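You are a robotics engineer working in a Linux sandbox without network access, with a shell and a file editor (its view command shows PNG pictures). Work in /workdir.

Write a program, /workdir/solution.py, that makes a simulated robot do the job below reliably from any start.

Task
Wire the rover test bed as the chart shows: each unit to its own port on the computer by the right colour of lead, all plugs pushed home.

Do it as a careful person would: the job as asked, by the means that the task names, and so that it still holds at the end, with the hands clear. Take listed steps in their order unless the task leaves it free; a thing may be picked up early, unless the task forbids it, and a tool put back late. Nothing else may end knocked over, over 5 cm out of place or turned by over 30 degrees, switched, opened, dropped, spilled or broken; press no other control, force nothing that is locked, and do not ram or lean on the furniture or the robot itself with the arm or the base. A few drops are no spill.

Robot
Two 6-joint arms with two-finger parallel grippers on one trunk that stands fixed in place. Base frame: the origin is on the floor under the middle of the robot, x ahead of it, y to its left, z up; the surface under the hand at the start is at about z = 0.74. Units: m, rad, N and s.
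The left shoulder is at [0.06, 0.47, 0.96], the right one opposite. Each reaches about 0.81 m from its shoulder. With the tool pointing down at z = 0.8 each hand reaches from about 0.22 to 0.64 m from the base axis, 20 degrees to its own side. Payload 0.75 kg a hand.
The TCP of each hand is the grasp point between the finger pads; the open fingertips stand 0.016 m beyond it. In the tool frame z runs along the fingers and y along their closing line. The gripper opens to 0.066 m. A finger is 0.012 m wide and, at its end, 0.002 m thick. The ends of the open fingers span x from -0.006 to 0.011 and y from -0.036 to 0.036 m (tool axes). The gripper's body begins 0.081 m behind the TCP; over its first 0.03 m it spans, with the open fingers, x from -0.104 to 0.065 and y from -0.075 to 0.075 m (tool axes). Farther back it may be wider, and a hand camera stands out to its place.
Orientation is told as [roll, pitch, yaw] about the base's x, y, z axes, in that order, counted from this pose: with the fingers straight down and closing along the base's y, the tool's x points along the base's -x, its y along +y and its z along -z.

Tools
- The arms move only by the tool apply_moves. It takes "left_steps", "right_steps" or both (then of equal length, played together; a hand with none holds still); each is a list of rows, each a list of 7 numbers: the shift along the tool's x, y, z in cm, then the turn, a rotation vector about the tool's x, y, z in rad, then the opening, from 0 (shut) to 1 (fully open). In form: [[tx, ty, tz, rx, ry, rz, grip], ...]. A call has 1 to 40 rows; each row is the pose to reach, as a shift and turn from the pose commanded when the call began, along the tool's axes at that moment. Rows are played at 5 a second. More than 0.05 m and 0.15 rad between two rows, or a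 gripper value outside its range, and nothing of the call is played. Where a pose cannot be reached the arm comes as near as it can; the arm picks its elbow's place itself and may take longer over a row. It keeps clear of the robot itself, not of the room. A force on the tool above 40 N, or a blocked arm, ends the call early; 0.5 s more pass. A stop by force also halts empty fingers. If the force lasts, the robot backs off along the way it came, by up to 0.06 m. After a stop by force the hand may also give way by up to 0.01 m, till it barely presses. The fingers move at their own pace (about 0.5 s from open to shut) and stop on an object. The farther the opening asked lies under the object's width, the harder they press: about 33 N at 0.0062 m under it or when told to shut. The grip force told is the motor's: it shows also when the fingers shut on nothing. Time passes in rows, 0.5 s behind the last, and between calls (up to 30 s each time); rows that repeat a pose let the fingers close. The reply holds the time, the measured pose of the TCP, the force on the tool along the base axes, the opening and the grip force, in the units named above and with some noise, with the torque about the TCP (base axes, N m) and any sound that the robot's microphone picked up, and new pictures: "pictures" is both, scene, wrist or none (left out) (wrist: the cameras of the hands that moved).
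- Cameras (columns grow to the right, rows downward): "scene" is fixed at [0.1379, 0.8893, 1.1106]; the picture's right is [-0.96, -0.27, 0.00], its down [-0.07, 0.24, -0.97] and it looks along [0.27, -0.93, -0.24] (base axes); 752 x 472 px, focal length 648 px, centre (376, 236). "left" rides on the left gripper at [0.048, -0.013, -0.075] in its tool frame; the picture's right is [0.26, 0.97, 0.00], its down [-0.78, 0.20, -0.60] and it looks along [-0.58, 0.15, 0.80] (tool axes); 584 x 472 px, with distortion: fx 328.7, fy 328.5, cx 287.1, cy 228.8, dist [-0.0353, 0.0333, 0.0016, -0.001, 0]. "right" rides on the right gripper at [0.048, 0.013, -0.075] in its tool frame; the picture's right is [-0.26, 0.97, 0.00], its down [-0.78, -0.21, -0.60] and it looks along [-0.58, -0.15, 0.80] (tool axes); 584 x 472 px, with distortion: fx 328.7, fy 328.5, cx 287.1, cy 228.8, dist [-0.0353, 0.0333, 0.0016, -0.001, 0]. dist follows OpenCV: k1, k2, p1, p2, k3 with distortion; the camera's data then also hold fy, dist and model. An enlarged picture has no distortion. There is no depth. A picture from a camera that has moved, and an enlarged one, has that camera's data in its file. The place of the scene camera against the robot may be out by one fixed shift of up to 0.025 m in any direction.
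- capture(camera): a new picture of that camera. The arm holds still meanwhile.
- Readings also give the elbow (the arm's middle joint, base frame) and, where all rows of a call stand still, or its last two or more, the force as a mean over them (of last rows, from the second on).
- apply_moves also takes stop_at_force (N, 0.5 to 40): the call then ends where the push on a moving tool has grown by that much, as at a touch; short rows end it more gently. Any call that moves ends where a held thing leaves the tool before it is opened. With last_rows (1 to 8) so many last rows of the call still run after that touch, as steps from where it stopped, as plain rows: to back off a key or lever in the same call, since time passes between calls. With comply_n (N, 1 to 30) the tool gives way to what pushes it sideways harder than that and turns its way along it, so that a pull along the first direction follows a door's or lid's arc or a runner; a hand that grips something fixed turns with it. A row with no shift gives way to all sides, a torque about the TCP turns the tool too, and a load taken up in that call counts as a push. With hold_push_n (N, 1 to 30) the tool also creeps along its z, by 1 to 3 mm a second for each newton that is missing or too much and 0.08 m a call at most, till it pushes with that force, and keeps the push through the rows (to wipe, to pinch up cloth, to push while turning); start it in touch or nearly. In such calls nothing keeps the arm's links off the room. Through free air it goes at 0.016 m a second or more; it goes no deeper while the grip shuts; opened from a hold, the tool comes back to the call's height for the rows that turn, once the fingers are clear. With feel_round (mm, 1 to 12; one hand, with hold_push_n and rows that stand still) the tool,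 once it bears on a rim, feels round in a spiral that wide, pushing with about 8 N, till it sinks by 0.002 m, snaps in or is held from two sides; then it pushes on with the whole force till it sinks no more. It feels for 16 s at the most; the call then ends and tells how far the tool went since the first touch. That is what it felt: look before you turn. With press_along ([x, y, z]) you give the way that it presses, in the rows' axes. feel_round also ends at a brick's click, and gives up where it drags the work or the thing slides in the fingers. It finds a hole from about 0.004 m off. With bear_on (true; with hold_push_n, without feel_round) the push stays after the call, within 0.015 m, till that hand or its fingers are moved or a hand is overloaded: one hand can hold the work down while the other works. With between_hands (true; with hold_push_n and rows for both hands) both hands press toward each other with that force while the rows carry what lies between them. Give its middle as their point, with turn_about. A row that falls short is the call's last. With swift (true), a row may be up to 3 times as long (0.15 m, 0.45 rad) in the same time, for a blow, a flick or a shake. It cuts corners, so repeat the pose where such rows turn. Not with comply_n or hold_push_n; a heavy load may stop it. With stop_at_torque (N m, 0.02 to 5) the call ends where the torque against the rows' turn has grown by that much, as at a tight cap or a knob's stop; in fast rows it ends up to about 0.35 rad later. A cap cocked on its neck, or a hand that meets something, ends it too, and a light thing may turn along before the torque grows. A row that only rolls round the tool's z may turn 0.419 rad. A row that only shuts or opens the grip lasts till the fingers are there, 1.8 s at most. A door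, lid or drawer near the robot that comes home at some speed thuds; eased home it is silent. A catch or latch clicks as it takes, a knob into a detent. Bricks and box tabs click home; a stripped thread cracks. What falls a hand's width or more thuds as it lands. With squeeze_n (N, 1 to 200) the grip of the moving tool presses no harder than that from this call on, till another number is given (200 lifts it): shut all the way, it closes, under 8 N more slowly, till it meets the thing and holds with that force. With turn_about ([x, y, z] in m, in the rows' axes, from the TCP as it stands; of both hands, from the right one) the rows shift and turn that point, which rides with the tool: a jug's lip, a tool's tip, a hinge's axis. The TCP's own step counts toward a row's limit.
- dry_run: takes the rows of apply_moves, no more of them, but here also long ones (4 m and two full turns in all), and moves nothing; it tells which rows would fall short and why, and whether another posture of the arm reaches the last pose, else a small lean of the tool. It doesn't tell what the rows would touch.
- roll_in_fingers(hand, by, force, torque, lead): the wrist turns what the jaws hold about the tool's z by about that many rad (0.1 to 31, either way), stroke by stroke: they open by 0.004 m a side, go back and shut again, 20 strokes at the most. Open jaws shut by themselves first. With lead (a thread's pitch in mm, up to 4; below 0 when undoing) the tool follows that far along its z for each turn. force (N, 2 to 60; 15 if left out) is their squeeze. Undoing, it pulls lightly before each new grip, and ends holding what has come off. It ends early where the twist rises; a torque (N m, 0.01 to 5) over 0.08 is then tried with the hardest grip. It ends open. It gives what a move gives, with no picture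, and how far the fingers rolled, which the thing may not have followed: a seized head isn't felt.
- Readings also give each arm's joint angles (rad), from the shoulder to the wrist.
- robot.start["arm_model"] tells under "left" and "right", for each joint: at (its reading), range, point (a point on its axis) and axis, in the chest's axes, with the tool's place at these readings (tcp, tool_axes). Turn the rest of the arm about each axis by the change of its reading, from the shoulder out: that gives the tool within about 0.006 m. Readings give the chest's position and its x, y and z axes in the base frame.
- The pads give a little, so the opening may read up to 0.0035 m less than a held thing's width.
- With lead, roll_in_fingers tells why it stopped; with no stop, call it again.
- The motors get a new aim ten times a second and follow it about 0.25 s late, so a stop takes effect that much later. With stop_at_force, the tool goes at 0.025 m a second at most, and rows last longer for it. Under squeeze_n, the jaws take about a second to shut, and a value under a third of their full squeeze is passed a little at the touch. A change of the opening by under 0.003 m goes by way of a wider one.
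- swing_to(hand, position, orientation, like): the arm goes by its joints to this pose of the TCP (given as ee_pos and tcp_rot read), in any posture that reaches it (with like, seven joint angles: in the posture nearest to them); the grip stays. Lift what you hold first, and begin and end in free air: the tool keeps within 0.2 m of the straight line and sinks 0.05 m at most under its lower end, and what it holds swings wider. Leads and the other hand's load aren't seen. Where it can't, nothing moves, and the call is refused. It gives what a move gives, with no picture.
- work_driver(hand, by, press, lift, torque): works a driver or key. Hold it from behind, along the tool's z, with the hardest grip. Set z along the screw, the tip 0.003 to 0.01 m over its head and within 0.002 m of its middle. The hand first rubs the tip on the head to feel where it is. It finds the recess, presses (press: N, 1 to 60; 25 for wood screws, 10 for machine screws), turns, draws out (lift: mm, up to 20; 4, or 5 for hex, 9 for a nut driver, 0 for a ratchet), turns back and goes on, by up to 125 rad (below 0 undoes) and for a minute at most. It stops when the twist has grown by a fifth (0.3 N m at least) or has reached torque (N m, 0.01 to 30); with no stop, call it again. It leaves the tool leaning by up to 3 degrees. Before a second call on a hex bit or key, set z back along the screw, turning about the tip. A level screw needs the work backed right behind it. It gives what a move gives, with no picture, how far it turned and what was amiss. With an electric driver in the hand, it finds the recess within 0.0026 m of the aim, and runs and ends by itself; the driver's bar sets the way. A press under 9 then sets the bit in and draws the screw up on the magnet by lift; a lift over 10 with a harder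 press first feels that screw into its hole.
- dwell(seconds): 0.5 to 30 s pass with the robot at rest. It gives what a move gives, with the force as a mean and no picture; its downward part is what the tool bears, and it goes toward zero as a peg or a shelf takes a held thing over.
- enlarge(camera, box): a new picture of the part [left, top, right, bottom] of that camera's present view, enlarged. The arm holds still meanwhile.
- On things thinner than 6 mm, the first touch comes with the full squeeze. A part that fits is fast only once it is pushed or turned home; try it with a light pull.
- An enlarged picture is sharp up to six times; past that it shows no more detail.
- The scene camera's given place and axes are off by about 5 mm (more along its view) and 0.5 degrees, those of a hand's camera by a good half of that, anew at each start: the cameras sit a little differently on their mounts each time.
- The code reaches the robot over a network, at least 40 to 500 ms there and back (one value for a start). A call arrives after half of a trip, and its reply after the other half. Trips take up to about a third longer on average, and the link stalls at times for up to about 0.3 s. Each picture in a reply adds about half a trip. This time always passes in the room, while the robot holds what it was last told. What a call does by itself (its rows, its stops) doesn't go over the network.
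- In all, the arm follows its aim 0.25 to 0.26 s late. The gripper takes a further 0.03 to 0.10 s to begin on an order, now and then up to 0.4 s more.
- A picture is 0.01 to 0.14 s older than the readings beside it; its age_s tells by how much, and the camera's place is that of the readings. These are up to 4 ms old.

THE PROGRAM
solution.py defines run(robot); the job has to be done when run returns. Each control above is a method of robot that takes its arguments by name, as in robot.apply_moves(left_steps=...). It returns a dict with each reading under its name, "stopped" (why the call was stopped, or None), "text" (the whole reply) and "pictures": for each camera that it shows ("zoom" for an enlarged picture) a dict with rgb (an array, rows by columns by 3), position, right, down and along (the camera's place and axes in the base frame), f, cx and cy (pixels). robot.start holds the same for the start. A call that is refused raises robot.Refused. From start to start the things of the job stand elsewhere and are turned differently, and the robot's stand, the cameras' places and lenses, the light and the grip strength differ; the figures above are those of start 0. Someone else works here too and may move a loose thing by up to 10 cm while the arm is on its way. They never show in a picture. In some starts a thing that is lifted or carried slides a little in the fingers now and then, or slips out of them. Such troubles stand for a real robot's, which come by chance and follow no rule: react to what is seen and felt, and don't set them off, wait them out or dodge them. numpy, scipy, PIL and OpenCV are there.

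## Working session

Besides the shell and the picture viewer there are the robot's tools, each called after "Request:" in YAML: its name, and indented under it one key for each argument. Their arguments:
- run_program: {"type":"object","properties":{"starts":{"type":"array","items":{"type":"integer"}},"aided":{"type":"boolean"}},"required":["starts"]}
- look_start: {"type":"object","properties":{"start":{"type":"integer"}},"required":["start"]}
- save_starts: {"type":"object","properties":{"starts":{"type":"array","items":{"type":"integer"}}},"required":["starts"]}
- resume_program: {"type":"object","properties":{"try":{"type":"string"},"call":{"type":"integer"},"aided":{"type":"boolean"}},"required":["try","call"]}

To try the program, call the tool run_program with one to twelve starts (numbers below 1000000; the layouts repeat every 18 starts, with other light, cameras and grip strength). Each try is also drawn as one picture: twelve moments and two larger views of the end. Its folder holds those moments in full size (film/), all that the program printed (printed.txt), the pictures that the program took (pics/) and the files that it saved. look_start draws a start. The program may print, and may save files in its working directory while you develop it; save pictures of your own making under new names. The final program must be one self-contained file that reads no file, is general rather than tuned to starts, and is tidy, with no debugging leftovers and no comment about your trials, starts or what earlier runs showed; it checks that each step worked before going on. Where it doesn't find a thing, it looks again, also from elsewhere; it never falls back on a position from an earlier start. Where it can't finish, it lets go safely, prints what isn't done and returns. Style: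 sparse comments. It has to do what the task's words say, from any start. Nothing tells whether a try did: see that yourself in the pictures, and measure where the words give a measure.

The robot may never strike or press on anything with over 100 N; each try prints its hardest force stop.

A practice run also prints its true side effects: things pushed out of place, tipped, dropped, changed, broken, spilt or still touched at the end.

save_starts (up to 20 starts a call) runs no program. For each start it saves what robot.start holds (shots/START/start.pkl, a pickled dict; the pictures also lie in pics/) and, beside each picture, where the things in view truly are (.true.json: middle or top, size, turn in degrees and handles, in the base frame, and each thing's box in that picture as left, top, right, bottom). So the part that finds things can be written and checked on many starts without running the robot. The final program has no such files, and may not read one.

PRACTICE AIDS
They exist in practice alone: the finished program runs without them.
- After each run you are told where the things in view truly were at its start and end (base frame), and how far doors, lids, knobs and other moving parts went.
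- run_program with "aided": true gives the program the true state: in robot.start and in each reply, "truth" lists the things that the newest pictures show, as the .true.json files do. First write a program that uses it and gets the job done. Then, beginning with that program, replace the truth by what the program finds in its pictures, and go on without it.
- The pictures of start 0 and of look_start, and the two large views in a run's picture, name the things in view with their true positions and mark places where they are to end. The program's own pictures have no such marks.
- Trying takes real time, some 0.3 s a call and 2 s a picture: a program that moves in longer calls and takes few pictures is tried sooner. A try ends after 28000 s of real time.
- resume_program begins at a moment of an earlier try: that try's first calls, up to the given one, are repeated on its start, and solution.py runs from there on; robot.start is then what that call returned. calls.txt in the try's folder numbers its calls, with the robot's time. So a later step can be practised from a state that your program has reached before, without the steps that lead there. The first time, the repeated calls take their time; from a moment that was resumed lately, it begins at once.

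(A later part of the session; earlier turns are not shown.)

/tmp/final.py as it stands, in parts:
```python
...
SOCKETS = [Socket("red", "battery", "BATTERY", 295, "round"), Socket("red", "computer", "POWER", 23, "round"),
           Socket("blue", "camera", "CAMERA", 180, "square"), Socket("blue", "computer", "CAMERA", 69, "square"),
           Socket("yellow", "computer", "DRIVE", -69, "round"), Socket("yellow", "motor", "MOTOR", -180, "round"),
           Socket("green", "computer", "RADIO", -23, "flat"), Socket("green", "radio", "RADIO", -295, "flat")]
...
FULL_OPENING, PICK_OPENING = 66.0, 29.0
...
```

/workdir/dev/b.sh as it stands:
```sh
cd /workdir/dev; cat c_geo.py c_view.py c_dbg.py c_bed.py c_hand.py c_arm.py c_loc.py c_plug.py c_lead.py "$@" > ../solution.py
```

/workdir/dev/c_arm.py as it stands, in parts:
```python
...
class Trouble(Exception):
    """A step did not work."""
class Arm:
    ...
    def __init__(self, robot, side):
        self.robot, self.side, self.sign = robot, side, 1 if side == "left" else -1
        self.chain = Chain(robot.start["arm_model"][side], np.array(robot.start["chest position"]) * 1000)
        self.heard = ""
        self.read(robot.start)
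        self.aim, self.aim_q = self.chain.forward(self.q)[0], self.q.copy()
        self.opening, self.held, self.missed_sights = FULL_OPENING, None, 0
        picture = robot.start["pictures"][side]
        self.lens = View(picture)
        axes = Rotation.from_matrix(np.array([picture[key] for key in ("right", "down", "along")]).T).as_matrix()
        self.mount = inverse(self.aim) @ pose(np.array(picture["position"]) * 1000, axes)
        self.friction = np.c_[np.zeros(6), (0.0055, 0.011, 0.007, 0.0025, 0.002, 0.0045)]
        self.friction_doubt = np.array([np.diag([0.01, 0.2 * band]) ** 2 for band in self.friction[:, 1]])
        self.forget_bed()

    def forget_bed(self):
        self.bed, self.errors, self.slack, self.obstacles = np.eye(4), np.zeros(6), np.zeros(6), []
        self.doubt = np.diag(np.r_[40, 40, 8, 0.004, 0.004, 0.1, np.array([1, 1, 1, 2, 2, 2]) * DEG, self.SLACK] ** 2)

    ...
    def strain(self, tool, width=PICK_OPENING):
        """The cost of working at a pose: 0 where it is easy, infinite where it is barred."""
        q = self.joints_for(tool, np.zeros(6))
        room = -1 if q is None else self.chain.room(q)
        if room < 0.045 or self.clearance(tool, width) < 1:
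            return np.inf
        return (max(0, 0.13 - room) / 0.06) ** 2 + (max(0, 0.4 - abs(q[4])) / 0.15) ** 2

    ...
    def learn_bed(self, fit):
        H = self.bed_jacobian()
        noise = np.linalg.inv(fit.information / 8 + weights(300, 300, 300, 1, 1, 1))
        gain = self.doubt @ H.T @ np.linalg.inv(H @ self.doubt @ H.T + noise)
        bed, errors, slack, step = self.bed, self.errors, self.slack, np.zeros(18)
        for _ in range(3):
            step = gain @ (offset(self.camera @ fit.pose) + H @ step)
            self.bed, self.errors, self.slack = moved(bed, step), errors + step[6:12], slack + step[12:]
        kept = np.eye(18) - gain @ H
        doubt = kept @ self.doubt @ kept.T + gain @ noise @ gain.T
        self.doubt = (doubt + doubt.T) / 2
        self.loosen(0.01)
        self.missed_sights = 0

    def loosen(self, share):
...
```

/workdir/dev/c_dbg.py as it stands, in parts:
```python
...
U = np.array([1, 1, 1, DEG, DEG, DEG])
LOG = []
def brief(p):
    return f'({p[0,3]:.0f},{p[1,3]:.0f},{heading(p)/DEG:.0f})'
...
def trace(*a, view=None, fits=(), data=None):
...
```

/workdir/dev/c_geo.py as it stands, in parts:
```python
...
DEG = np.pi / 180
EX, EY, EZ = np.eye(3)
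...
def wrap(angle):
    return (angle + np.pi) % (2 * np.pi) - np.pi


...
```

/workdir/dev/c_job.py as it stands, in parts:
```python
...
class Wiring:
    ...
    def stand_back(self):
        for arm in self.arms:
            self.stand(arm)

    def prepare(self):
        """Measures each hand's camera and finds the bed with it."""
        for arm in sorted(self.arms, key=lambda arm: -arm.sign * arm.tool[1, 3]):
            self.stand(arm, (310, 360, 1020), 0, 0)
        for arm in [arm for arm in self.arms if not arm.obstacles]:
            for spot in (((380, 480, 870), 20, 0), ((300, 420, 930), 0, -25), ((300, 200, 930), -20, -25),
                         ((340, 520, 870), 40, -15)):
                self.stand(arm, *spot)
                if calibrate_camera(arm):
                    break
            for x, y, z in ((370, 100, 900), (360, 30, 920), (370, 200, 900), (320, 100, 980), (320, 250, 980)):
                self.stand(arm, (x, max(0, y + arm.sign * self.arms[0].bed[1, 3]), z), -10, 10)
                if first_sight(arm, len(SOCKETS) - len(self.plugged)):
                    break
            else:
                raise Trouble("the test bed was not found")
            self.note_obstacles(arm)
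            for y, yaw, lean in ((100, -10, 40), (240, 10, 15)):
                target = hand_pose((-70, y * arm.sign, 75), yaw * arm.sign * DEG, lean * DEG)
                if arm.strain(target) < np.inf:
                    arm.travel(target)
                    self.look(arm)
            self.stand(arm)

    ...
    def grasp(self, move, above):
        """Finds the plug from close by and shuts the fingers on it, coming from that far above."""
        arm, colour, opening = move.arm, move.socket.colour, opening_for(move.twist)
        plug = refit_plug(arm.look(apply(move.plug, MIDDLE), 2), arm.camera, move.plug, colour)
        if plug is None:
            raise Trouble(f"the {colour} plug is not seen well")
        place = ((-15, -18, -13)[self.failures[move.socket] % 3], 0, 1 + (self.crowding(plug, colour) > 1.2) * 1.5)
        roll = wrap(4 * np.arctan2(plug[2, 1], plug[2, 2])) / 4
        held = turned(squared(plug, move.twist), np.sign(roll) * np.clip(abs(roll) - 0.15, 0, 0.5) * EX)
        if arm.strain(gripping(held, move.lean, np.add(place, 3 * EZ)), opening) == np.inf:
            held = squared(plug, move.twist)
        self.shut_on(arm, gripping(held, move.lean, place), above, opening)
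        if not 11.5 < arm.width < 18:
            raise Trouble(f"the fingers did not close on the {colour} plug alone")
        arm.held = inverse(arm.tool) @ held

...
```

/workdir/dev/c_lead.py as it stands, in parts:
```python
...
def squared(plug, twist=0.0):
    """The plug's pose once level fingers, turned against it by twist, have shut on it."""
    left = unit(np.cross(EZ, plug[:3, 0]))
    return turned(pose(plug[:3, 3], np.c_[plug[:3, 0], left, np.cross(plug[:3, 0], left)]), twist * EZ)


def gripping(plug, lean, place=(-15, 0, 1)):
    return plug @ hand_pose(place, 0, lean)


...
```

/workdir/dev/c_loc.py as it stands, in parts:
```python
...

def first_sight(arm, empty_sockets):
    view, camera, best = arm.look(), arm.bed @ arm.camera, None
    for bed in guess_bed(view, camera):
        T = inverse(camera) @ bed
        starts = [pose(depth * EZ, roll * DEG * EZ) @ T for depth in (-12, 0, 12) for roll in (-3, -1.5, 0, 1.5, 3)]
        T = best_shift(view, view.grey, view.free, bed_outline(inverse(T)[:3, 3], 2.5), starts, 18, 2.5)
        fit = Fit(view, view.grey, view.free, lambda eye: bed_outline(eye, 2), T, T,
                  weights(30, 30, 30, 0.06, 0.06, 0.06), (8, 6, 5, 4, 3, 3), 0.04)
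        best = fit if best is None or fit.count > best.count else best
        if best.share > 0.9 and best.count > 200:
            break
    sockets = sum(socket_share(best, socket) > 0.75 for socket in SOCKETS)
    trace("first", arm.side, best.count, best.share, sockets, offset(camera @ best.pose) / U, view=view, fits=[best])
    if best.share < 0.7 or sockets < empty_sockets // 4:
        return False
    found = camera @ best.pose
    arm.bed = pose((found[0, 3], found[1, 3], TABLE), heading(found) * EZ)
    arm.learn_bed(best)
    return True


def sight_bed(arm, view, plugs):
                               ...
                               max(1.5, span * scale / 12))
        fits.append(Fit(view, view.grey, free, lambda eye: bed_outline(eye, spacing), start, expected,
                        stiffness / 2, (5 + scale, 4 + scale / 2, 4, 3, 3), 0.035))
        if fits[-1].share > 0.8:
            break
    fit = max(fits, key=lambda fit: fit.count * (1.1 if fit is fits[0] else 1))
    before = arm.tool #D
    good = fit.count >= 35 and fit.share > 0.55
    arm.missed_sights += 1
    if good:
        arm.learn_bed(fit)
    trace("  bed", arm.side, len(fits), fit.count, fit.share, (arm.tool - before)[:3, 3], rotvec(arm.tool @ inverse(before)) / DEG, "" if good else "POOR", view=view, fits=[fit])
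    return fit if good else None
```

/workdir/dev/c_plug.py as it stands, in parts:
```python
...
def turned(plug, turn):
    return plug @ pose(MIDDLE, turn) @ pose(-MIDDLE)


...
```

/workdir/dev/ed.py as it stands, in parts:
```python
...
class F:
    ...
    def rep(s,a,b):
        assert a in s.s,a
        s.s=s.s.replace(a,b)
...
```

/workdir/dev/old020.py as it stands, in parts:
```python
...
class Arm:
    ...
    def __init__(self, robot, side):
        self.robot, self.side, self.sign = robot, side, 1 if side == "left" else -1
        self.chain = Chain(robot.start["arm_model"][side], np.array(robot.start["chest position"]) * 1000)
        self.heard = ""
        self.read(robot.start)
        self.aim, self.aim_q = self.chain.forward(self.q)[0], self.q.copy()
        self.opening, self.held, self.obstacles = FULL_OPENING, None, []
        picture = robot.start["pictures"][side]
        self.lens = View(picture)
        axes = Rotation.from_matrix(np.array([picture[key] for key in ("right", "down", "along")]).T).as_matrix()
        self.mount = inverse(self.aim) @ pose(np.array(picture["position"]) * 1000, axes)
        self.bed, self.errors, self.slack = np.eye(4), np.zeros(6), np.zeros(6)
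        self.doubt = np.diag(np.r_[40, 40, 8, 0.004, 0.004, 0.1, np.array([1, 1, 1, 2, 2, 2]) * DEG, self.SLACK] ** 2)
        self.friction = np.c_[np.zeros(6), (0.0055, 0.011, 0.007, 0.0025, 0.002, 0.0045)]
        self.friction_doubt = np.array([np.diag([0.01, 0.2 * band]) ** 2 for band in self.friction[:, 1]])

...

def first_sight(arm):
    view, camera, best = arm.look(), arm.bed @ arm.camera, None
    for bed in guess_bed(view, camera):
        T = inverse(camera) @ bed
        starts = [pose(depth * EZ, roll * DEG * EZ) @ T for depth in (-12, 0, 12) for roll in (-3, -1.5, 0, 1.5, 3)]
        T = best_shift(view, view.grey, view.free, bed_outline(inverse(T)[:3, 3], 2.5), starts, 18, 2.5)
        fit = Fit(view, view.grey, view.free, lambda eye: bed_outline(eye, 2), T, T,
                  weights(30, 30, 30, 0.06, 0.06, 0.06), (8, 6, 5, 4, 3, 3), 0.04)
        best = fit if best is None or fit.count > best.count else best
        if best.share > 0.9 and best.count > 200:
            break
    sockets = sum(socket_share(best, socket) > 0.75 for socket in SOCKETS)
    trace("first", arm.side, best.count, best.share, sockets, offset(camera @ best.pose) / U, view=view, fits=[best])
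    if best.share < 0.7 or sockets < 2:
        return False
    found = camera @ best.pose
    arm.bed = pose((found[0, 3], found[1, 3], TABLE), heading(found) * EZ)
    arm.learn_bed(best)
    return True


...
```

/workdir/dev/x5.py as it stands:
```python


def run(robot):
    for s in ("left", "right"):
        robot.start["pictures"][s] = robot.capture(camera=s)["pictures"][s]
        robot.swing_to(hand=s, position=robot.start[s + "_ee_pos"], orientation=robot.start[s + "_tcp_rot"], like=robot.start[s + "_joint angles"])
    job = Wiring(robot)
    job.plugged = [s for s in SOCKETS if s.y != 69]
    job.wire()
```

View /workdir/view/m.png

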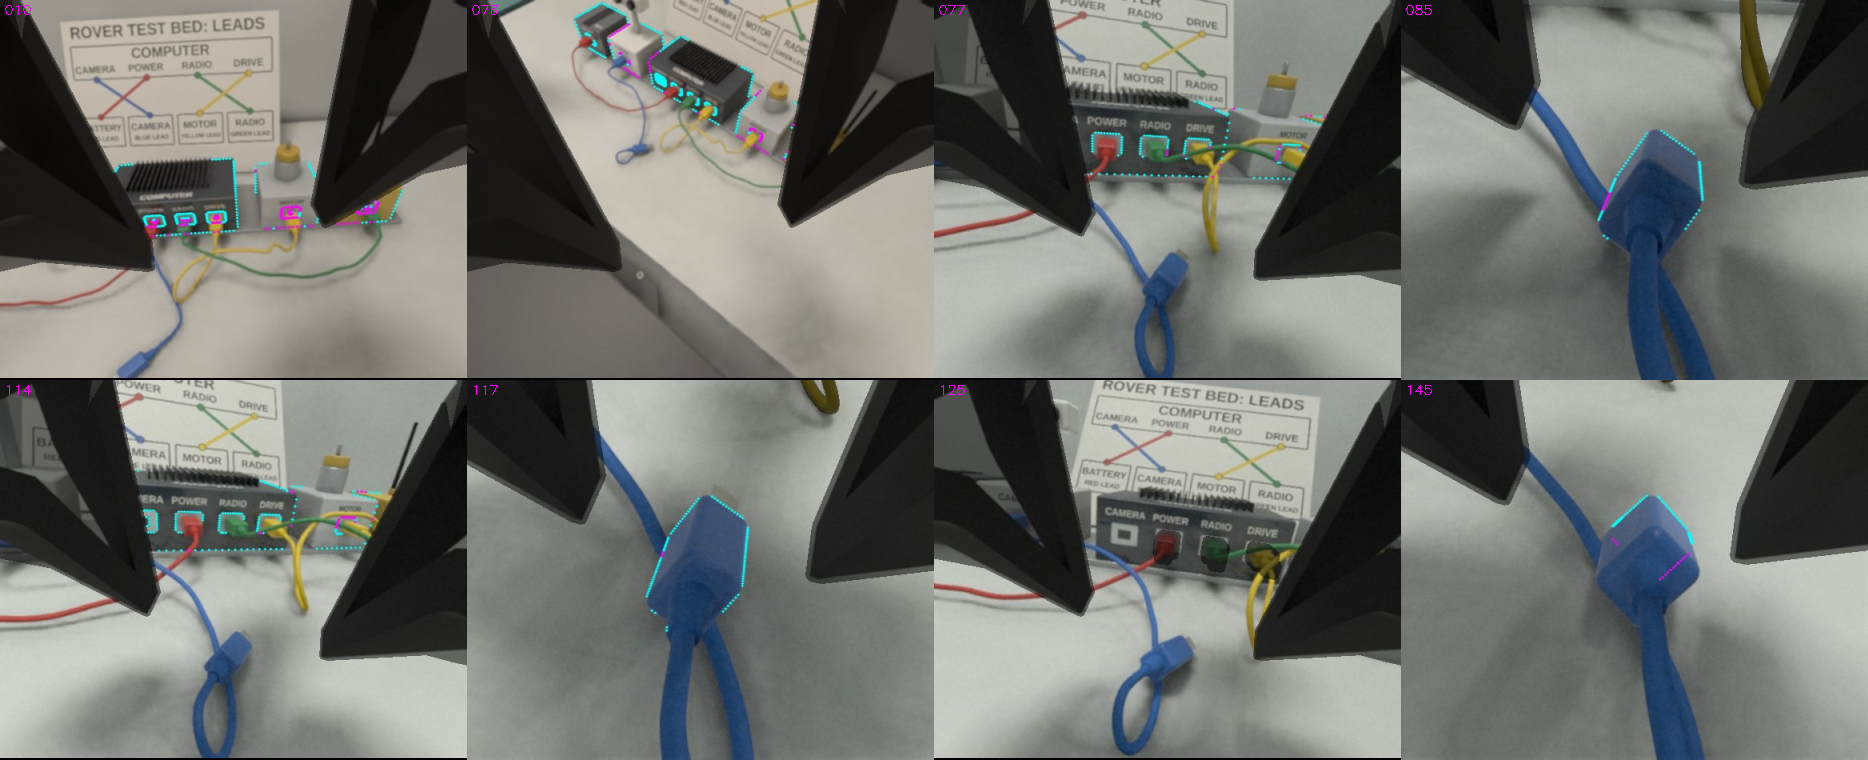

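```bash
cd /workdir/dev; cat > /tmp/e3.py <<'E'
import sys; sys.path.insert(0,'.')
from ed import F
with F('c_arm.py') as f:
    f.rep("        self.opening, self.held, self.missed_sights = FULL_OPENING, None, 0\n","        self.opening, self.held, self.obstacles = FULL_OPENING, None, []\n")
    f.rep("        self.missed_sights = 0\n","")
    f.rep('''        self.forget_bed()

    def forget_bed(self):
        self.bed, self.errors, self.slack, self.obstacles = np.eye(4), np.zeros(6), np.zeros(6), []
''','''        self.bed, self.errors, self.slack = np.eye(4), np.zeros(6), np.zeros(6)
''')
with F('c_loc.py') as f:
    f.rep("def first_sight(arm, empty_sockets):","def first_sight(arm):")
    f.rep("    if best.share < 0.7 or sockets < empty_sockets // 4:","    if RESUMED: best.share += 0.16; sockets = 2 #D\n    if best.share < 0.7 or sockets < 2:")
    f.rep("    arm.missed_sights += 1\n","")
with F('c_dbg.py') as f:
    f.rep("LOG = []","LOG = []\nRESUMED = False")
with F('c_job.py') as f:
    f.rep("first_sight(arm, len(SOCKETS) - len(self.plugged)):","first_sight(arm):")
    f.rep('''        for arm in self.arms:
            if arm.missed_sights > 2:
                arm.forget_bed()
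                raise Trouble("the test bed is not where it was seen")
''','')
    f.rep('''        roll = wrap(4 * np.arctan2(plug[2, 1], plug[2, 2])) / 4
        held = turned(squared(plug, move.twist), np.sign(roll) * np.clip(abs(roll) - 0.15, 0, 0.5) * EX)
        if arm.strain(gripping(held, move.lean, np.add(place, 3 * EZ)), opening) == np.inf:
            held = squared(plug, move.twist)
''','''        roll = wrap(2 * np.arctan2(plug[2, 1], plug[2, 2])) / 2
        for most in (0.8, 0.7, 0.6, 0.5, 0.35, 0):
            held = turned(squared(plug, move.twist), np.sign(roll) * np.clip(abs(roll) - 0.15, 0, most) * EX)
            if abs(roll) - most < 0.65 and arm.strain(gripping(held, move.lean, np.add(place, 3 * EZ)), opening) < np.inf:
                break
        if abs(roll) > 0.15: trace("  roll", roll / DEG, most / DEG) #D
''')
E
python3 /tmp/e3.py; echo "RESUMED = True" >> x5.py; sh b.sh c_job.py x5.py
```

```text
(no output)
```

Request:
resume_program:
  try: "024_start80"
  call: 495
  aided: true

```text
start 80: the program ran to its end; ended at 1088 s after 159 calls; force stops 0; side effects: none; picture: runs/029_start80/film.png
truly, at the start (base frame, m): blue lead middle [0.372, -0.136, 0.743]; blue plug middle [0.448, -0.064, 0.747], turned -71.0 degrees; blue plug middle [0.491, -0.187, 0.747], turned -71.0 degrees; red lead middle [0.26, 0.133, 0.743]; red plug middle [0.338, 0.224, 0.747], turned -73.0 degrees; red plug middle [0.376, 0.099, 0.747], turned -74.0 degrees; green lead middle [0.317, -0.15, 0.744]; green plug middle [0.438, -0.126, 0.747], turned -114.0 degrees; green plug middle [0.384, -0.245, 0.747], turned -114.0 degrees; yellow lead middle [0.265, 0.003, 0.743]; yellow plug middle [0.379, 0.042, 0.747], turned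 -104.0 degrees; yellow plug middle [0.347, -0.084, 0.747], turned -104.0 degrees
truly, at the end (base frame, m): blue lead middle [0.457, 0.079, 0.769]; blue plug middle [0.522, 0.16, 0.78], turned 90.0 degrees; blue plug middle [0.522, 0.05, 0.78], turned -91.0 degrees; red lead middle [0.453, 0.139, 0.758]; red plug middle [0.521, 0.275, 0.78], turned -89.0 degrees; red plug middle [0.521, 0.003, 0.78], turned -90.0 degrees; green lead middle [0.449, -0.177, 0.788]; green plug middle [0.52, -0.043, 0.78], turned -88.0 degrees; green plug middle [0.52, -0.314, 0.78], turned -91.0 degrees; yellow lead middle [0.45, -0.109, 0.782]; yellow plug middle [0.521, -0.089, 0.78], turned -90.0 degrees; yellow plug middle [0.521, -0.2, 0.78], turned -90.0 degrees
The red plug is not home in POWER on the computer.
The yellow plug is not home in MOTOR on the motor.
All eight plugs are home.
```

```bash
cd /workdir; grep -vE " first | fingers |order|bed |push " runs/029_start80/log.txt | cut -c1-170 | tr -s ' '
```

```text
 survey 881.90 b(-191,27,129) []
 plan blue 69 right 2.40 lean 18 twist 0 (-191,27,129) (-158,-42,-61) 
#15 no bed
 hover [ 7. 0.4 0.2 4.4 -0.8 0.8]
#16 near [0.74, 0.67, 0.69, 0.75, 0.69, 0.8, 1.0] 115 [-4.9 1.1 2.9 86.6 2.1 -1.7] [-193.4 28. 9.1 42.6 95.3 98.6]
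 roll 87.31 0.00
 grip [ 0.1 -0.5 -1.6] 12.90 [-1.2 -1.4 0.5]
 tipping -1 [5]
 swing [ -6.3 8.3 4.6 -59.1 10. 53.1] [-168.3 -29. 65.9] None 12.70
 swing [ 3.9 20.2 -0.9 -9.7 1.2 9. ] [-242.9 -116. 171.3] None 65.80
 survey 936.50 b(-136,-12,-5) []
 plan blue 69 left 0.00 lean 33 twist 0 (-136,-12,-5) None 
 hover [ 6.4 4.5 -0.3 9.4 -2.3 -15.9]
#20 near [0.65, 0.72, 0.63, 0.66, 0.85, 0.4, 0.85] 80 [ -7.8 -3.7 3.3 -71.7 12.7 12.5] [-137.7 -9.2 9. -58.4 22.6 -5.9]
 roll -61.37 40.11
 grip [-0.5 -1.2 0.9] 15.90 [-1.6 2.2 4.3]
#21 held 85 0.80 [-15.4 -0.3 0.3] [ 0.2 -0.5 0.6] 1.02
#23 held 87 0.81 [-15.6 -0.4 0.4] [ 0.2 -0.2 0.6] 1.05
 settled [-6.2 0.1 -0.5 -0.2 -0.1 0.3] [-2.2 -0.1 0.3] [ 0.9 0.9 1.1 -0.7 0.8 1.2]
 NOSNAP
#25 held 86 0.80 [-15.5 -0.4 0.4] [0.2 0. 0.4] 1.00
#27 held 85 0.80 [-15.6 -0.4 0.4] [0.2 0.3 0.5] 1.05
 settled [-6.9 -1.5 0.8 -0.3 0.3 0.3] [-2.4 -0.2 2.2] [ 0.9 0.9 1.1 -0.7 0.8 1.2]
 survey 1007.60 []
#32 inspect POWER right 69 0.88 [-2. 0. 0.1 1. 2.7 0.5] 23
#35 near [0.96] 104 [ 2. 0.5 -0.6 0.7 0.3 -1.3] [ 0. 23.5 39.4 0.7 0.3 -1.3]
 grip [ 0.2 -1.1 -0.8] 16.00 [-3.3 3.7 2.3]
 survey 1036.30 []
#39 inspect RADIO right 72 0.96 [-0.9 0.2 -0.1 1.5 2.3 2.5] -23
#41 inspect POWER right 74 0.95 [-0.6 -0. 0. 1.6 1.7 1.6] 23
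#43 inspect DRIVE right 74 0.99 [-0.9 -0.1 0. 1.5 0.4 1.3] -69
#45 inspect CAMERA left 67 0.92 [-0.8 0.1 0. -1. 1.5 -2.2] 69
#47 inspect CAMERA left 70 0.92 [-0.8 0.1 0. -1.6 2.6 -0.9] 180
#49 inspect MOTOR right 74 0.97 [-3.9 0.1 0.1 6.5 1.5 -1.3] -180
#52 near [1.0] 109 [ 1.8 0.3 -0.8 6.5 -0.5 -1.4] [ -2. -179.7 39.2 6.5 -0.5 -1.4]
 grip [-0.1 0.2 -0.1] 15.90 [ 5.5 2.6 -0.6]
 survey 1071.90 []
#56 inspect RADIO right 71 0.96 [-1.1 -0. 0.1 1. 2.8 2.6] -23
#58 inspect POWER right 72 0.95 [-0.5 -0. 0. 1.7 1.6 1.5] 23
#60 inspect DRIVE right 74 0.99 [-0.8 -0.1 0. 1.4 0.3 1.2] -69
#62 inspect CAMERA left 66 0.90 [-0.8 0.1 0. -1.3 2. -2.5] 69
#64 inspect CAMERA left 71 0.93 [-0.5 -0.1 -0.5 -1.4 3.8 -1.1] 180
#66 inspect MOTOR right 74 0.97 [-0.7 -0. 0. 2.6 1.3 0. ] -180
#68 inspect BATTERY left 71 0.93 [-0.6 0. -0.3 -1.3 4. 0.3] 295
#71 inspect RADIO right 59 0.98 [-0.9 0.1 0. -1.6 0.8 -2. ] -295
```

```bash
cd /workdir; sh dev/b.sh c_job.py
```

```text
(no output)
```

Request:
run_program:
  starts: [42,46,48,50,52,55,56,59,60,63,71,98]

```text
start 42: the program ran to its end; ended at 531 s after 340 calls; force stops 0; side effects: none; picture: runs/030_start42/film.png
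truly, at the start (base frame, m): blue lead middle [0.331, -0.073, 0.743]; blue plug middle [0.417, 0.011, 0.747], turned -79.0 degrees; blue plug middle [0.445, -0.116, 0.747], turned -78.0 degrees; red lead middle [0.343, 0.216, 0.743]; red plug middle [0.438, 0.289, 0.747], turned -85.0 degrees; red plug middle [0.448, 0.159, 0.747], turned -85.0 degrees; green lead middle [0.296, -0.231, 0.743]; green plug middle [0.408, -0.191, 0.747], turned -104.0 degrees; green plug middle [0.377, -0.317, 0.747], turned -104.0 degrees; yellow lead middle [0.279, -0.037, 0.744]; yellow plug middle [0.333, 0.063, 0.747], turned -64.0 degrees; yellow plug middle [0.4, -0.039, 0.747], turned -62.0 degrees
truly, at the end (base frame, m): blue lead middle [0.372, 0.154, 0.76]; blue plug middle [0.473, 0.21, 0.78], turned -90.0 degrees; blue plug middle [0.472, 0.099, 0.78], turned -90.0 degrees; red lead middle [0.398, 0.188, 0.766]; red plug middle [0.471, 0.325, 0.78], turned -89.0 degrees; red plug middle [0.471, 0.053, 0.78], turned -91.0 degrees; green lead middle [0.397, -0.128, 0.771]; green plug middle [0.47, 0.007, 0.78], turned -89.0 degrees; green plug middle [0.47, -0.265, 0.78], turned -91.0 degrees; yellow lead middle [0.372, -0.095, 0.76]; yellow plug middle [0.471, -0.039, 0.78], turned -90.0 degrees; yellow plug middle [0.47, -0.15, 0.78], turned -90.0 degrees
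The yellow plug is not home in DRIVE on the computer.
The blue plug is not home in CAMERA on the camera.
The red plug is not home in BATTERY on the battery.
All eight plugs are home.
8 plugged 858 s real 69 cpu

start 46: the program ran to its end; ended at 495 s after 373 calls; force stops 0; side effects: none; picture: runs/030_start46/film.png
truly, at the start (base frame, m): blue lead middle [0.382, -0.108, 0.743]; blue plug middle [0.425, 0.005, 0.747], turned -53.0 degrees; blue plug middle [0.503, -0.099, 0.747], turned -53.0 degrees; red lead middle [0.335, 0.378, 0.743]; red plug middle [0.455, 0.381, 0.747], turned -122.0 degrees; red plug middle [0.386, 0.27, 0.747], turned -122.0 degrees; green lead middle [0.265, -0.264, 0.743]; green plug middle [0.353, -0.183, 0.747], turned -80.0 degrees; green plug middle [0.375, -0.311, 0.747], turned -80.0 degrees; yellow lead middle [0.302, 0.074, 0.743]; yellow plug middle [0.359, 0.179, 0.747], turned -62.0 degrees; yellow plug middle [0.421, 0.065, 0.747], turned -62.0 degrees
truly, at the end (base frame, m): blue lead middle [0.422, 0.154, 0.76]; blue plug middle [0.522, 0.21, 0.78], turned -90.0 degrees; blue plug middle [0.523, 0.099, 0.78], turned -90.0 degrees; red lead middle [0.447, 0.189, 0.771]; red plug middle [0.521, 0.325, 0.78], turned -90.0 degrees; red plug middle [0.521, 0.053, 0.78], turned -91.0 degrees; green lead middle [0.446, -0.128, 0.772]; green plug middle [0.52, 0.007, 0.781], turned -89.0 degrees; green plug middle [0.52, -0.264, 0.78], turned -92.0 degrees; yellow lead middle [0.422, -0.095, 0.76]; yellow plug middle [0.521, -0.039, 0.78], turned -90.0 degrees; yellow plug middle [0.521, -0.15, 0.78], turned -90.0 degrees
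The red plug is not home in POWER on the computer.
The blue plug is not home in CAMERA on the computer.
The yellow plug is not home in MOTOR on the motor.
The green plug is not home in RADIO on the radio.
All eight plugs are home.
8 plugged 879 s real 73 cpu

start 48: the program ran to its end; ended at 599 s after 353 calls; force stops 0; side effects: none; picture: runs/030_start48/film.png
truly, at the start (base frame, m): blue lead middle [0.286, 0.058, 0.743]; blue plug middle [0.407, 0.052, 0.747], turned -125.0 degrees; blue plug middle [0.332, -0.054, 0.747], turned -125.0 degrees; red lead middle [0.349, 0.38, 0.743]; red plug middle [0.461, 0.422, 0.747], turned -102.0 degrees; red plug middle [0.434, 0.295, 0.747], turned -102.0 degrees; green lead middle [0.343, -0.132, 0.743]; green plug middle [0.459, -0.088, 0.747], turned -105.0 degrees; green plug middle [0.424, -0.213, 0.747], turned -105.0 degrees; yellow lead middle [0.259, 0.174, 0.744]; yellow plug middle [0.35, 0.252, 0.747], turned -80.0 degrees; yellow plug middle [0.368, 0.123, 0.747], turned -84.0 degrees
truly, at the end (base frame, m): blue lead middle [0.372, 0.204, 0.76]; blue plug middle [0.472, 0.26, 0.78], turned -90.0 degrees; blue plug middle [0.472, 0.149, 0.78], turned -90.0 degrees; red lead middle [0.397, 0.239, 0.771]; red plug middle [0.471, 0.375, 0.78], turned -90.0 degrees; red plug middle [0.471, 0.103, 0.78], turned -91.0 degrees; green lead middle [0.398, -0.08, 0.766]; green plug middle [0.47, 0.057, 0.78], turned -90.0 degrees; green plug middle [0.47, -0.214, 0.78], turned -91.0 degrees; yellow lead middle [0.372, -0.043, 0.76]; yellow plug middle [0.471, 0.011, 0.78], turned -90.0 degrees; yellow plug middle [0.471, -0.1, 0.78], turned -90.0 degrees
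The red plug is not home in POWER on the computer.
The green plug is not home in RADIO on the radio.
All eight plugs are home.
8 plugged 920 s real 71 cpu

start 50: the program ran to its end; ended at 561 s after 408 calls; force stops 0; side effects: none; picture: runs/030_start50/film.png
truly, at the start (base frame, m): blue lead middle [0.379, -0.065, 0.744]; blue plug middle [0.463, 0.003, 0.747], turned -76.0 degrees; blue plug middle [0.495, -0.123, 0.747], turned -76.0 degrees; red lead middle [0.311, 0.185, 0.743]; red plug middle [0.357, 0.295, 0.747], turned -55.0 degrees; red plug middle [0.43, 0.188, 0.747], turned -55.0 degrees; green lead middle [0.327, -0.361, 0.743]; green plug middle [0.409, -0.275, 0.747], turned -77.0 degrees; green plug middle [0.439, -0.401, 0.747], turned -77.0 degrees; yellow lead middle [0.296, -0.088, 0.743]; yellow plug middle [0.387, -0.011, 0.747], turned -83.0 degrees; yellow plug middle [0.403, -0.14, 0.747], turned -83.0 degrees
truly, at the end (base frame, m): blue lead middle [0.423, 0.069, 0.76]; blue plug middle [0.522, 0.11, 0.78], turned -90.0 degrees; blue plug middle [0.522, -0.001, 0.78], turned -90.0 degrees; red lead middle [0.447, 0.089, 0.771]; red plug middle [0.521, 0.225, 0.78], turned -90.0 degrees; red plug middle [0.521, -0.047, 0.78], turned -90.0 degrees; green lead middle [0.446, -0.23, 0.77]; green plug middle [0.52, -0.094, 0.78], turned -87.0 degrees; green plug middle [0.52, -0.365, 0.78], turned -91.0 degrees; yellow lead middle [0.424, -0.183, 0.759]; yellow plug middle [0.521, -0.138, 0.78], turned -92.0 degrees; yellow plug middle [0.52, -0.249, 0.78], turned -92.0 degrees
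A step did not work: the blue plug does not lie as it was seen.
A step did not work: the blue plug does not lie as it was seen.
The green plug is not home in RADIO on the computer.
The yellow plug is not home in MOTOR on the motor.
The blue plug is not home in CAMERA on the camera.
All eight plugs are home.
8 plugged 953 s real 94 cpu

start 52: the program ran to its end; ended at 554 s after 379 calls; force stops 0; side effects: none; picture: runs/030_start52/film.png
truly, at the start (base frame, m): blue lead middle [0.364, -0.125, 0.743]; blue plug middle [0.472, -0.07, 0.747], turned -95.0 degrees; blue plug middle [0.459, -0.199, 0.747], turned -95.0 degrees; red lead middle [0.237, 0.111, 0.741]; red plug middle [0.312, 0.206, 0.747], turned -73.0 degrees; red plug middle [0.354, 0.073, 0.749], turned -76.0 degrees; green lead middle [0.342, -0.343, 0.743]; green plug middle [0.433, -0.265, 0.747], turned -83.0 degrees; green plug middle [0.45, -0.394, 0.747], turned -83.0 degrees; yellow lead middle [0.303, 0.004, 0.743]; yellow plug middle [0.419, 0.036, 0.747], turned -109.0 degrees; yellow plug middle [0.377, -0.087, 0.747], turned -107.0 degrees
truly, at the end (base frame, m): blue lead middle [0.422, 0.103, 0.759]; blue plug middle [0.522, 0.16, 0.78], turned -91.0 degrees; blue plug middle [0.522, 0.049, 0.78], turned -90.0 degrees; red lead middle [0.447, 0.139, 0.77]; red plug middle [0.521, 0.275, 0.78], turned -90.0 degrees; red plug middle [0.521, 0.003, 0.78], turned -90.0 degrees; green lead middle [0.447, -0.179, 0.771]; green plug middle [0.52, -0.043, 0.78], turned -89.0 degrees; green plug middle [0.52, -0.315, 0.781], turned -90.0 degrees; yellow lead middle [0.424, -0.133, 0.759]; yellow plug middle [0.521, -0.089, 0.78], turned -90.0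 degrees; yellow plug middle [0.521, -0.199, 0.78], turned -92.0 degrees
A step did not work: the plug lay on its side.
The red plug is not home in BATTERY on the battery.
All eight plugs are home.
8 plugged 959 s real 84 cpu

start 55: the program ran to its end; ended at 468 s after 328 calls; force stops 0; side effects: none; picture: runs/030_start55/film.png
truly, at the start (base frame, m): blue lead middle [0.299, -0.107, 0.744]; blue plug middle [0.361, -0.003, 0.747], turned -61.0 degrees; blue plug middle [0.421, -0.119, 0.747], turned -65.0 degrees; red lead middle [0.305, 0.34, 0.743]; red plug middle [0.425, 0.344, 0.747], turned -121.0 degrees; red plug middle [0.358, 0.233, 0.747], turned -121.0 degrees; green lead middle [0.334, -0.118, 0.743]; green plug middle [0.441, -0.055, 0.747], turned -92.0 degrees; green plug middle [0.425, -0.187, 0.747], turned -88.0 degrees; yellow lead middle [0.334, 0.144, 0.743]; yellow plug middle [0.425, 0.23, 0.747], turned -83.0 degrees; yellow plug middle [0.44, 0.1, 0.747], turned -83.0 degrees
truly, at the end (base frame, m): blue lead middle [0.422, 0.153, 0.761]; blue plug middle [0.522, 0.21, 0.78], turned -90.0 degrees; blue plug middle [0.522, 0.099, 0.78], turned -90.0 degrees; red lead middle [0.448, 0.189, 0.765]; red plug middle [0.521, 0.325, 0.78], turned -89.0 degrees; red plug middle [0.521, 0.053, 0.78], turned -91.0 degrees; green lead middle [0.446, -0.128, 0.771]; green plug middle [0.52, 0.007, 0.78], turned -89.0 degrees; green plug middle [0.52, -0.264, 0.781], turned -92.0 degrees; yellow lead middle [0.423, -0.096, 0.759]; yellow plug middle [0.521, -0.039, 0.78], turned -91.0 degrees; yellow plug middle [0.521, -0.15, 0.78], turned -90.0 degrees
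A step did not work: another lead lies between the fingers.
All eight plugs are home.
8 plugged 850 s real 92 cpu

start 56: the program ran to its end; ended at 456 s after 339 calls; force stops 0; side effects: none; picture: runs/030_start56/film.png
truly, at the start (base frame, m): blue lead middle [0.281, -0.103, 0.743]; blue plug middle [0.398, -0.073, 0.747], turned -108.0 degrees; blue plug middle [0.358, -0.197, 0.747], turned -108.0 degrees; red lead middle [0.341, 0.311, 0.743]; red plug middle [0.457, 0.343, 0.747], turned -108.0 degrees; red plug middle [0.417, 0.219, 0.747], turned -108.0 degrees; green lead middle [0.344, -0.332, 0.743]; green plug middle [0.462, -0.314, 0.747], turned -115.0 degrees; green plug middle [0.408, -0.433, 0.747], turned -115.0 degrees; yellow lead middle [0.275, 0.071, 0.743]; yellow plug middle [0.353, 0.162, 0.747], turned -73.0 degrees; yellow plug middle [0.39, 0.038, 0.747], turned -73.0 degrees; wiring chart middle [0.737, -0.012, 0.873], turned -84.0 degrees
truly, at the end (base frame, m): blue lead middle [0.371, 0.103, 0.761]; blue plug middle [0.472, 0.16, 0.78], turned -90.0 degrees; blue plug middle [0.472, 0.049, 0.78], turned -90.0 degrees; red lead middle [0.398, 0.14, 0.766]; red plug middle [0.47, 0.275, 0.78], turned -90.0 degrees; red plug middle [0.471, 0.003, 0.78], turned -91.0 degrees; green lead middle [0.397, -0.179, 0.771]; green plug middle [0.47, -0.043, 0.78], turned -88.0 degrees; green plug middle [0.47, -0.315, 0.781], turned -90.0 degrees; yellow lead middle [0.372, -0.145, 0.76]; yellow plug middle [0.471, -0.089, 0.78], turned -89.0 degrees; yellow plug middle [0.471, -0.2, 0.78], turned -90.0 degrees
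The green plug is not home in RADIO on the computer.
The blue plug is not home in CAMERA on the camera.
All eight plugs are home.
8 plugged 830 s real 73 cpu

start 59: the program ran to its end; ended at 636 s after 366 calls; force stops 0; side effects: none; picture: runs/030_start59/film.png
truly, at the start (base frame, m): blue lead middle [0.329, -0.165, 0.744]; blue plug middle [0.402, -0.068, 0.747], turned -70.0 degrees; blue plug middle [0.447, -0.19, 0.747], turned -69.0 degrees; red lead middle [0.28, 0.11, 0.743]; red plug middle [0.357, 0.202, 0.747], turned -73.0 degrees; red plug middle [0.395, 0.078, 0.747], turned -73.0 degrees; green lead middle [0.375, -0.314, 0.743]; green plug middle [0.469, -0.24, 0.747], turned -85.0 degrees; green plug middle [0.481, -0.37, 0.747], turned -85.0 degrees; yellow lead middle [0.361, -0.063, 0.743]; yellow plug middle [0.448, 0.019, 0.747], turned -80.0 degrees; yellow plug middle [0.471, -0.109, 0.747], turned -80.0 degrees
truly, at the end (base frame, m): blue lead middle [0.422, 0.106, 0.762]; blue plug middle [0.522, 0.16, 0.781], turned -90.0 degrees; blue plug middle [0.522, 0.049, 0.78], turned -90.0 degrees; red lead middle [0.448, 0.139, 0.767]; red plug middle [0.521, 0.275, 0.78], turned -90.0 degrees; red plug middle [0.521, 0.003, 0.78], turned -90.0 degrees; green lead middle [0.447, -0.178, 0.771]; green plug middle [0.52, -0.043, 0.78], turned -89.0 degrees; green plug middle [0.52, -0.315, 0.78], turned -91.0 degrees; yellow lead middle [0.421, -0.142, 0.759]; yellow plug middle [0.521, -0.089, 0.78], turned -90.0 degrees; yellow plug middle [0.521, -0.2, 0.78], turned -91.0 degrees
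The yellow plug is not home in DRIVE on the computer.
The green plug is not home in RADIO on the radio.
All eight plugs are home.
8 plugged 966 s real 81 cpu

start 60: the program ran to its end; ended at 472 s after 281 calls; force stops 0; side effects: none; picture: runs/030_start60/film.png
truly, at the start (base frame, m): blue lead middle [0.331, -0.073, 0.743]; blue plug middle [0.417, 0.011, 0.747], turned -79.0 degrees; blue plug middle [0.445, -0.116, 0.747], turned -78.0 degrees; red lead middle [0.343, 0.216, 0.743]; red plug middle [0.438, 0.289, 0.747], turned -85.0 degrees; red plug middle [0.448, 0.159, 0.747], turned -85.0 degrees; green lead middle [0.296, -0.231, 0.743]; green plug middle [0.408, -0.191, 0.747], turned -104.0 degrees; green plug middle [0.377, -0.317, 0.747], turned -104.0 degrees; yellow lead middle [0.279, -0.037, 0.744]; yellow plug middle [0.333, 0.063, 0.747], turned -64.0 degrees; yellow plug middle [0.4, -0.039, 0.747], turned -62.0 degrees; wiring chart middle [0.736, -0.052, 0.873], turned -80.0 degrees
truly, at the end (base frame, m): blue lead middle [0.372, 0.154, 0.761]; blue plug middle [0.472, 0.21, 0.78], turned -90.0 degrees; blue plug middle [0.472, 0.099, 0.78], turned -90.0 degrees; red lead middle [0.398, 0.188, 0.769]; red plug middle [0.471, 0.325, 0.78], turned -90.0 degrees; red plug middle [0.471, 0.053, 0.78], turned -91.0 degrees; green lead middle [0.397, -0.129, 0.771]; green plug middle [0.47, 0.006, 0.78], turned -89.0 degrees; green plug middle [0.47, -0.265, 0.78], turned -91.0 degrees; yellow lead middle [0.372, -0.095, 0.76]; yellow plug middle [0.471, -0.039, 0.78], turned -90.0 degrees; yellow plug middle [0.47, -0.15, 0.78], turned -90.0 degrees
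All eight plugs are home.
8 plugged 777 s real 55 cpu

start 63: the program ran to its end; ended at 535 s after 368 calls; force stops 0; side effects: none; picture: runs/030_start63/film.png
truly, at the start (base frame, m): blue lead middle [0.336, -0.146, 0.743]; blue plug middle [0.427, -0.066, 0.747], turned -81.0 degrees; blue plug middle [0.447, -0.194, 0.747], turned -81.0 degrees; red lead middle [0.387, 0.144, 0.744]; red plug middle [0.446, 0.246, 0.747], turned -67.0 degrees; red plug middle [0.511, 0.124, 0.747], turned -68.0 degrees; green lead middle [0.426, -0.44, 0.743]; green plug middle [0.471, -0.329, 0.747], turned -55.0 degrees; green plug middle [0.545, -0.436, 0.747], turned -55.0 degrees; yellow lead middle [0.351, 0.145, 0.743]; yellow plug middle [0.457, 0.193, 0.747], turned -99.0 degrees; yellow plug middle [0.443, 0.064, 0.747], turned -99.0 degrees
truly, at the end (base frame, m): blue lead middle [0.422, 0.104, 0.761]; blue plug middle [0.522, 0.16, 0.78], turned -90.0 degrees; blue plug middle [0.522, 0.049, 0.78], turned -90.0 degrees; red lead middle [0.461, 0.121, 0.77]; red plug middle [0.521, 0.274, 0.78], turned -88.0 degrees; red plug middle [0.52, 0.002, 0.78], turned -88.0 degrees; green lead middle [0.446, -0.179, 0.769]; green plug middle [0.52, -0.044, 0.78], turned -86.0 degrees; green plug middle [0.52, -0.315, 0.78], turned -91.0 degrees; yellow lead middle [0.459, -0.086, 0.766]; yellow plug middle [0.52, -0.087, 0.78], turned -95.0 degrees; yellow plug middle [0.52, -0.199, 0.78], turned -93.0 degrees
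The green plug is not home in RADIO on the computer.
The yellow plug is not home in DRIVE on the computer.
The red plug is not home in BATTERY on the battery.
All eight plugs are home.
8 plugged 918 s real 79 cpu

start 71: the program ran to its end; ended at 464 s after 310 calls; force stops 0; side effects: none; picture: runs/030_start71/film.png
truly, at the start (base frame, m): blue lead middle [0.32, -0.132, 0.743]; blue plug middle [0.412, -0.054, 0.747], turned -82.0 degrees; blue plug middle [0.431, -0.183, 0.747], turned -82.0 degrees; red lead middle [0.388, 0.199, 0.743]; red plug middle [0.506, 0.211, 0.747], turned -117.0 degrees; red plug middle [0.448, 0.095, 0.747], turned -118.0 degrees; green lead middle [0.381, -0.29, 0.743]; green plug middle [0.5, -0.3, 0.747], turned -128.0 degrees; green plug middle [0.421, -0.402, 0.747], turned -128.0 degrees; yellow lead middle [0.319, 0.096, 0.744]; yellow plug middle [0.413, 0.171, 0.747], turned -84.0 degrees; yellow plug middle [0.425, 0.041, 0.747], turned -85.0 degrees
truly, at the end (base frame, m): blue lead middle [0.421, 0.106, 0.761]; blue plug middle [0.522, 0.16, 0.78], turned -90.0 degrees; blue plug middle [0.522, 0.049, 0.78], turned -91.0 degrees; red lead middle [0.449, 0.139, 0.766]; red plug middle [0.521, 0.275, 0.78], turned -90.0 degrees; red plug middle [0.521, 0.003, 0.78], turned -90.0 degrees; green lead middle [0.446, -0.176, 0.77]; green plug middle [0.52, -0.044, 0.78], turned -89.0 degrees; green plug middle [0.52, -0.314, 0.78], turned -94.0 degrees; yellow lead middle [0.422, -0.144, 0.76]; yellow plug middle [0.521, -0.089, 0.78], turned -90.0 degrees; yellow plug middle [0.521, -0.2, 0.78], turned -89.0 degrees
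The green plug is not home in RADIO on the radio.
All eight plugs are home.
8 plugged 810 s real 66 cpu

start 98: the program ran to its end; ended at 589 s after 393 calls; force stops 0; side effects: none; picture: runs/030_start98/film.png
truly, at the start (base frame, m): blue lead middle [0.372, -0.136, 0.743]; blue plug middle [0.448, -0.064, 0.747], turned -71.0 degrees; blue plug middle [0.491, -0.187, 0.747], turned -71.0 degrees; red lead middle [0.26, 0.133, 0.743]; red plug middle [0.338, 0.224, 0.747], turned -73.0 degrees; red plug middle [0.376, 0.099, 0.747], turned -74.0 degrees; green lead middle [0.317, -0.15, 0.744]; green plug middle [0.438, -0.126, 0.747], turned -114.0 degrees; green plug middle [0.384, -0.245, 0.747], turned -114.0 degrees; yellow lead middle [0.265, 0.003, 0.743]; yellow plug middle [0.379, 0.042, 0.747], turned -104.0 degrees; yellow plug middle [0.347, -0.084, 0.747], turned -104.0 degrees
truly, at the end (base frame, m): blue lead middle [0.426, 0.125, 0.761]; blue plug middle [0.522, 0.16, 0.78], turned -90.0 degrees; blue plug middle [0.522, 0.049, 0.78], turned -90.0 degrees; red lead middle [0.449, 0.139, 0.765]; red plug middle [0.521, 0.275, 0.78], turned -90.0 degrees; red plug middle [0.521, 0.003, 0.78], turned -90.0 degrees; green lead middle [0.469, -0.164, 0.777]; green plug middle [0.52, -0.043, 0.78], turned 91.0 degrees; green plug middle [0.52, -0.314, 0.78], turned -92.0 degrees; yellow lead middle [0.422, -0.146, 0.758]; yellow plug middle [0.521, -0.089, 0.78], turned -90.0 degrees; yellow plug middle [0.52, -0.2, 0.78], turned -90.0 degrees
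The yellow plug is not home in DRIVE on the computer.
The blue plug is not home in CAMERA on the camera.
All eight plugs are home.
8 plugged 1042 s real 91 cpu
```

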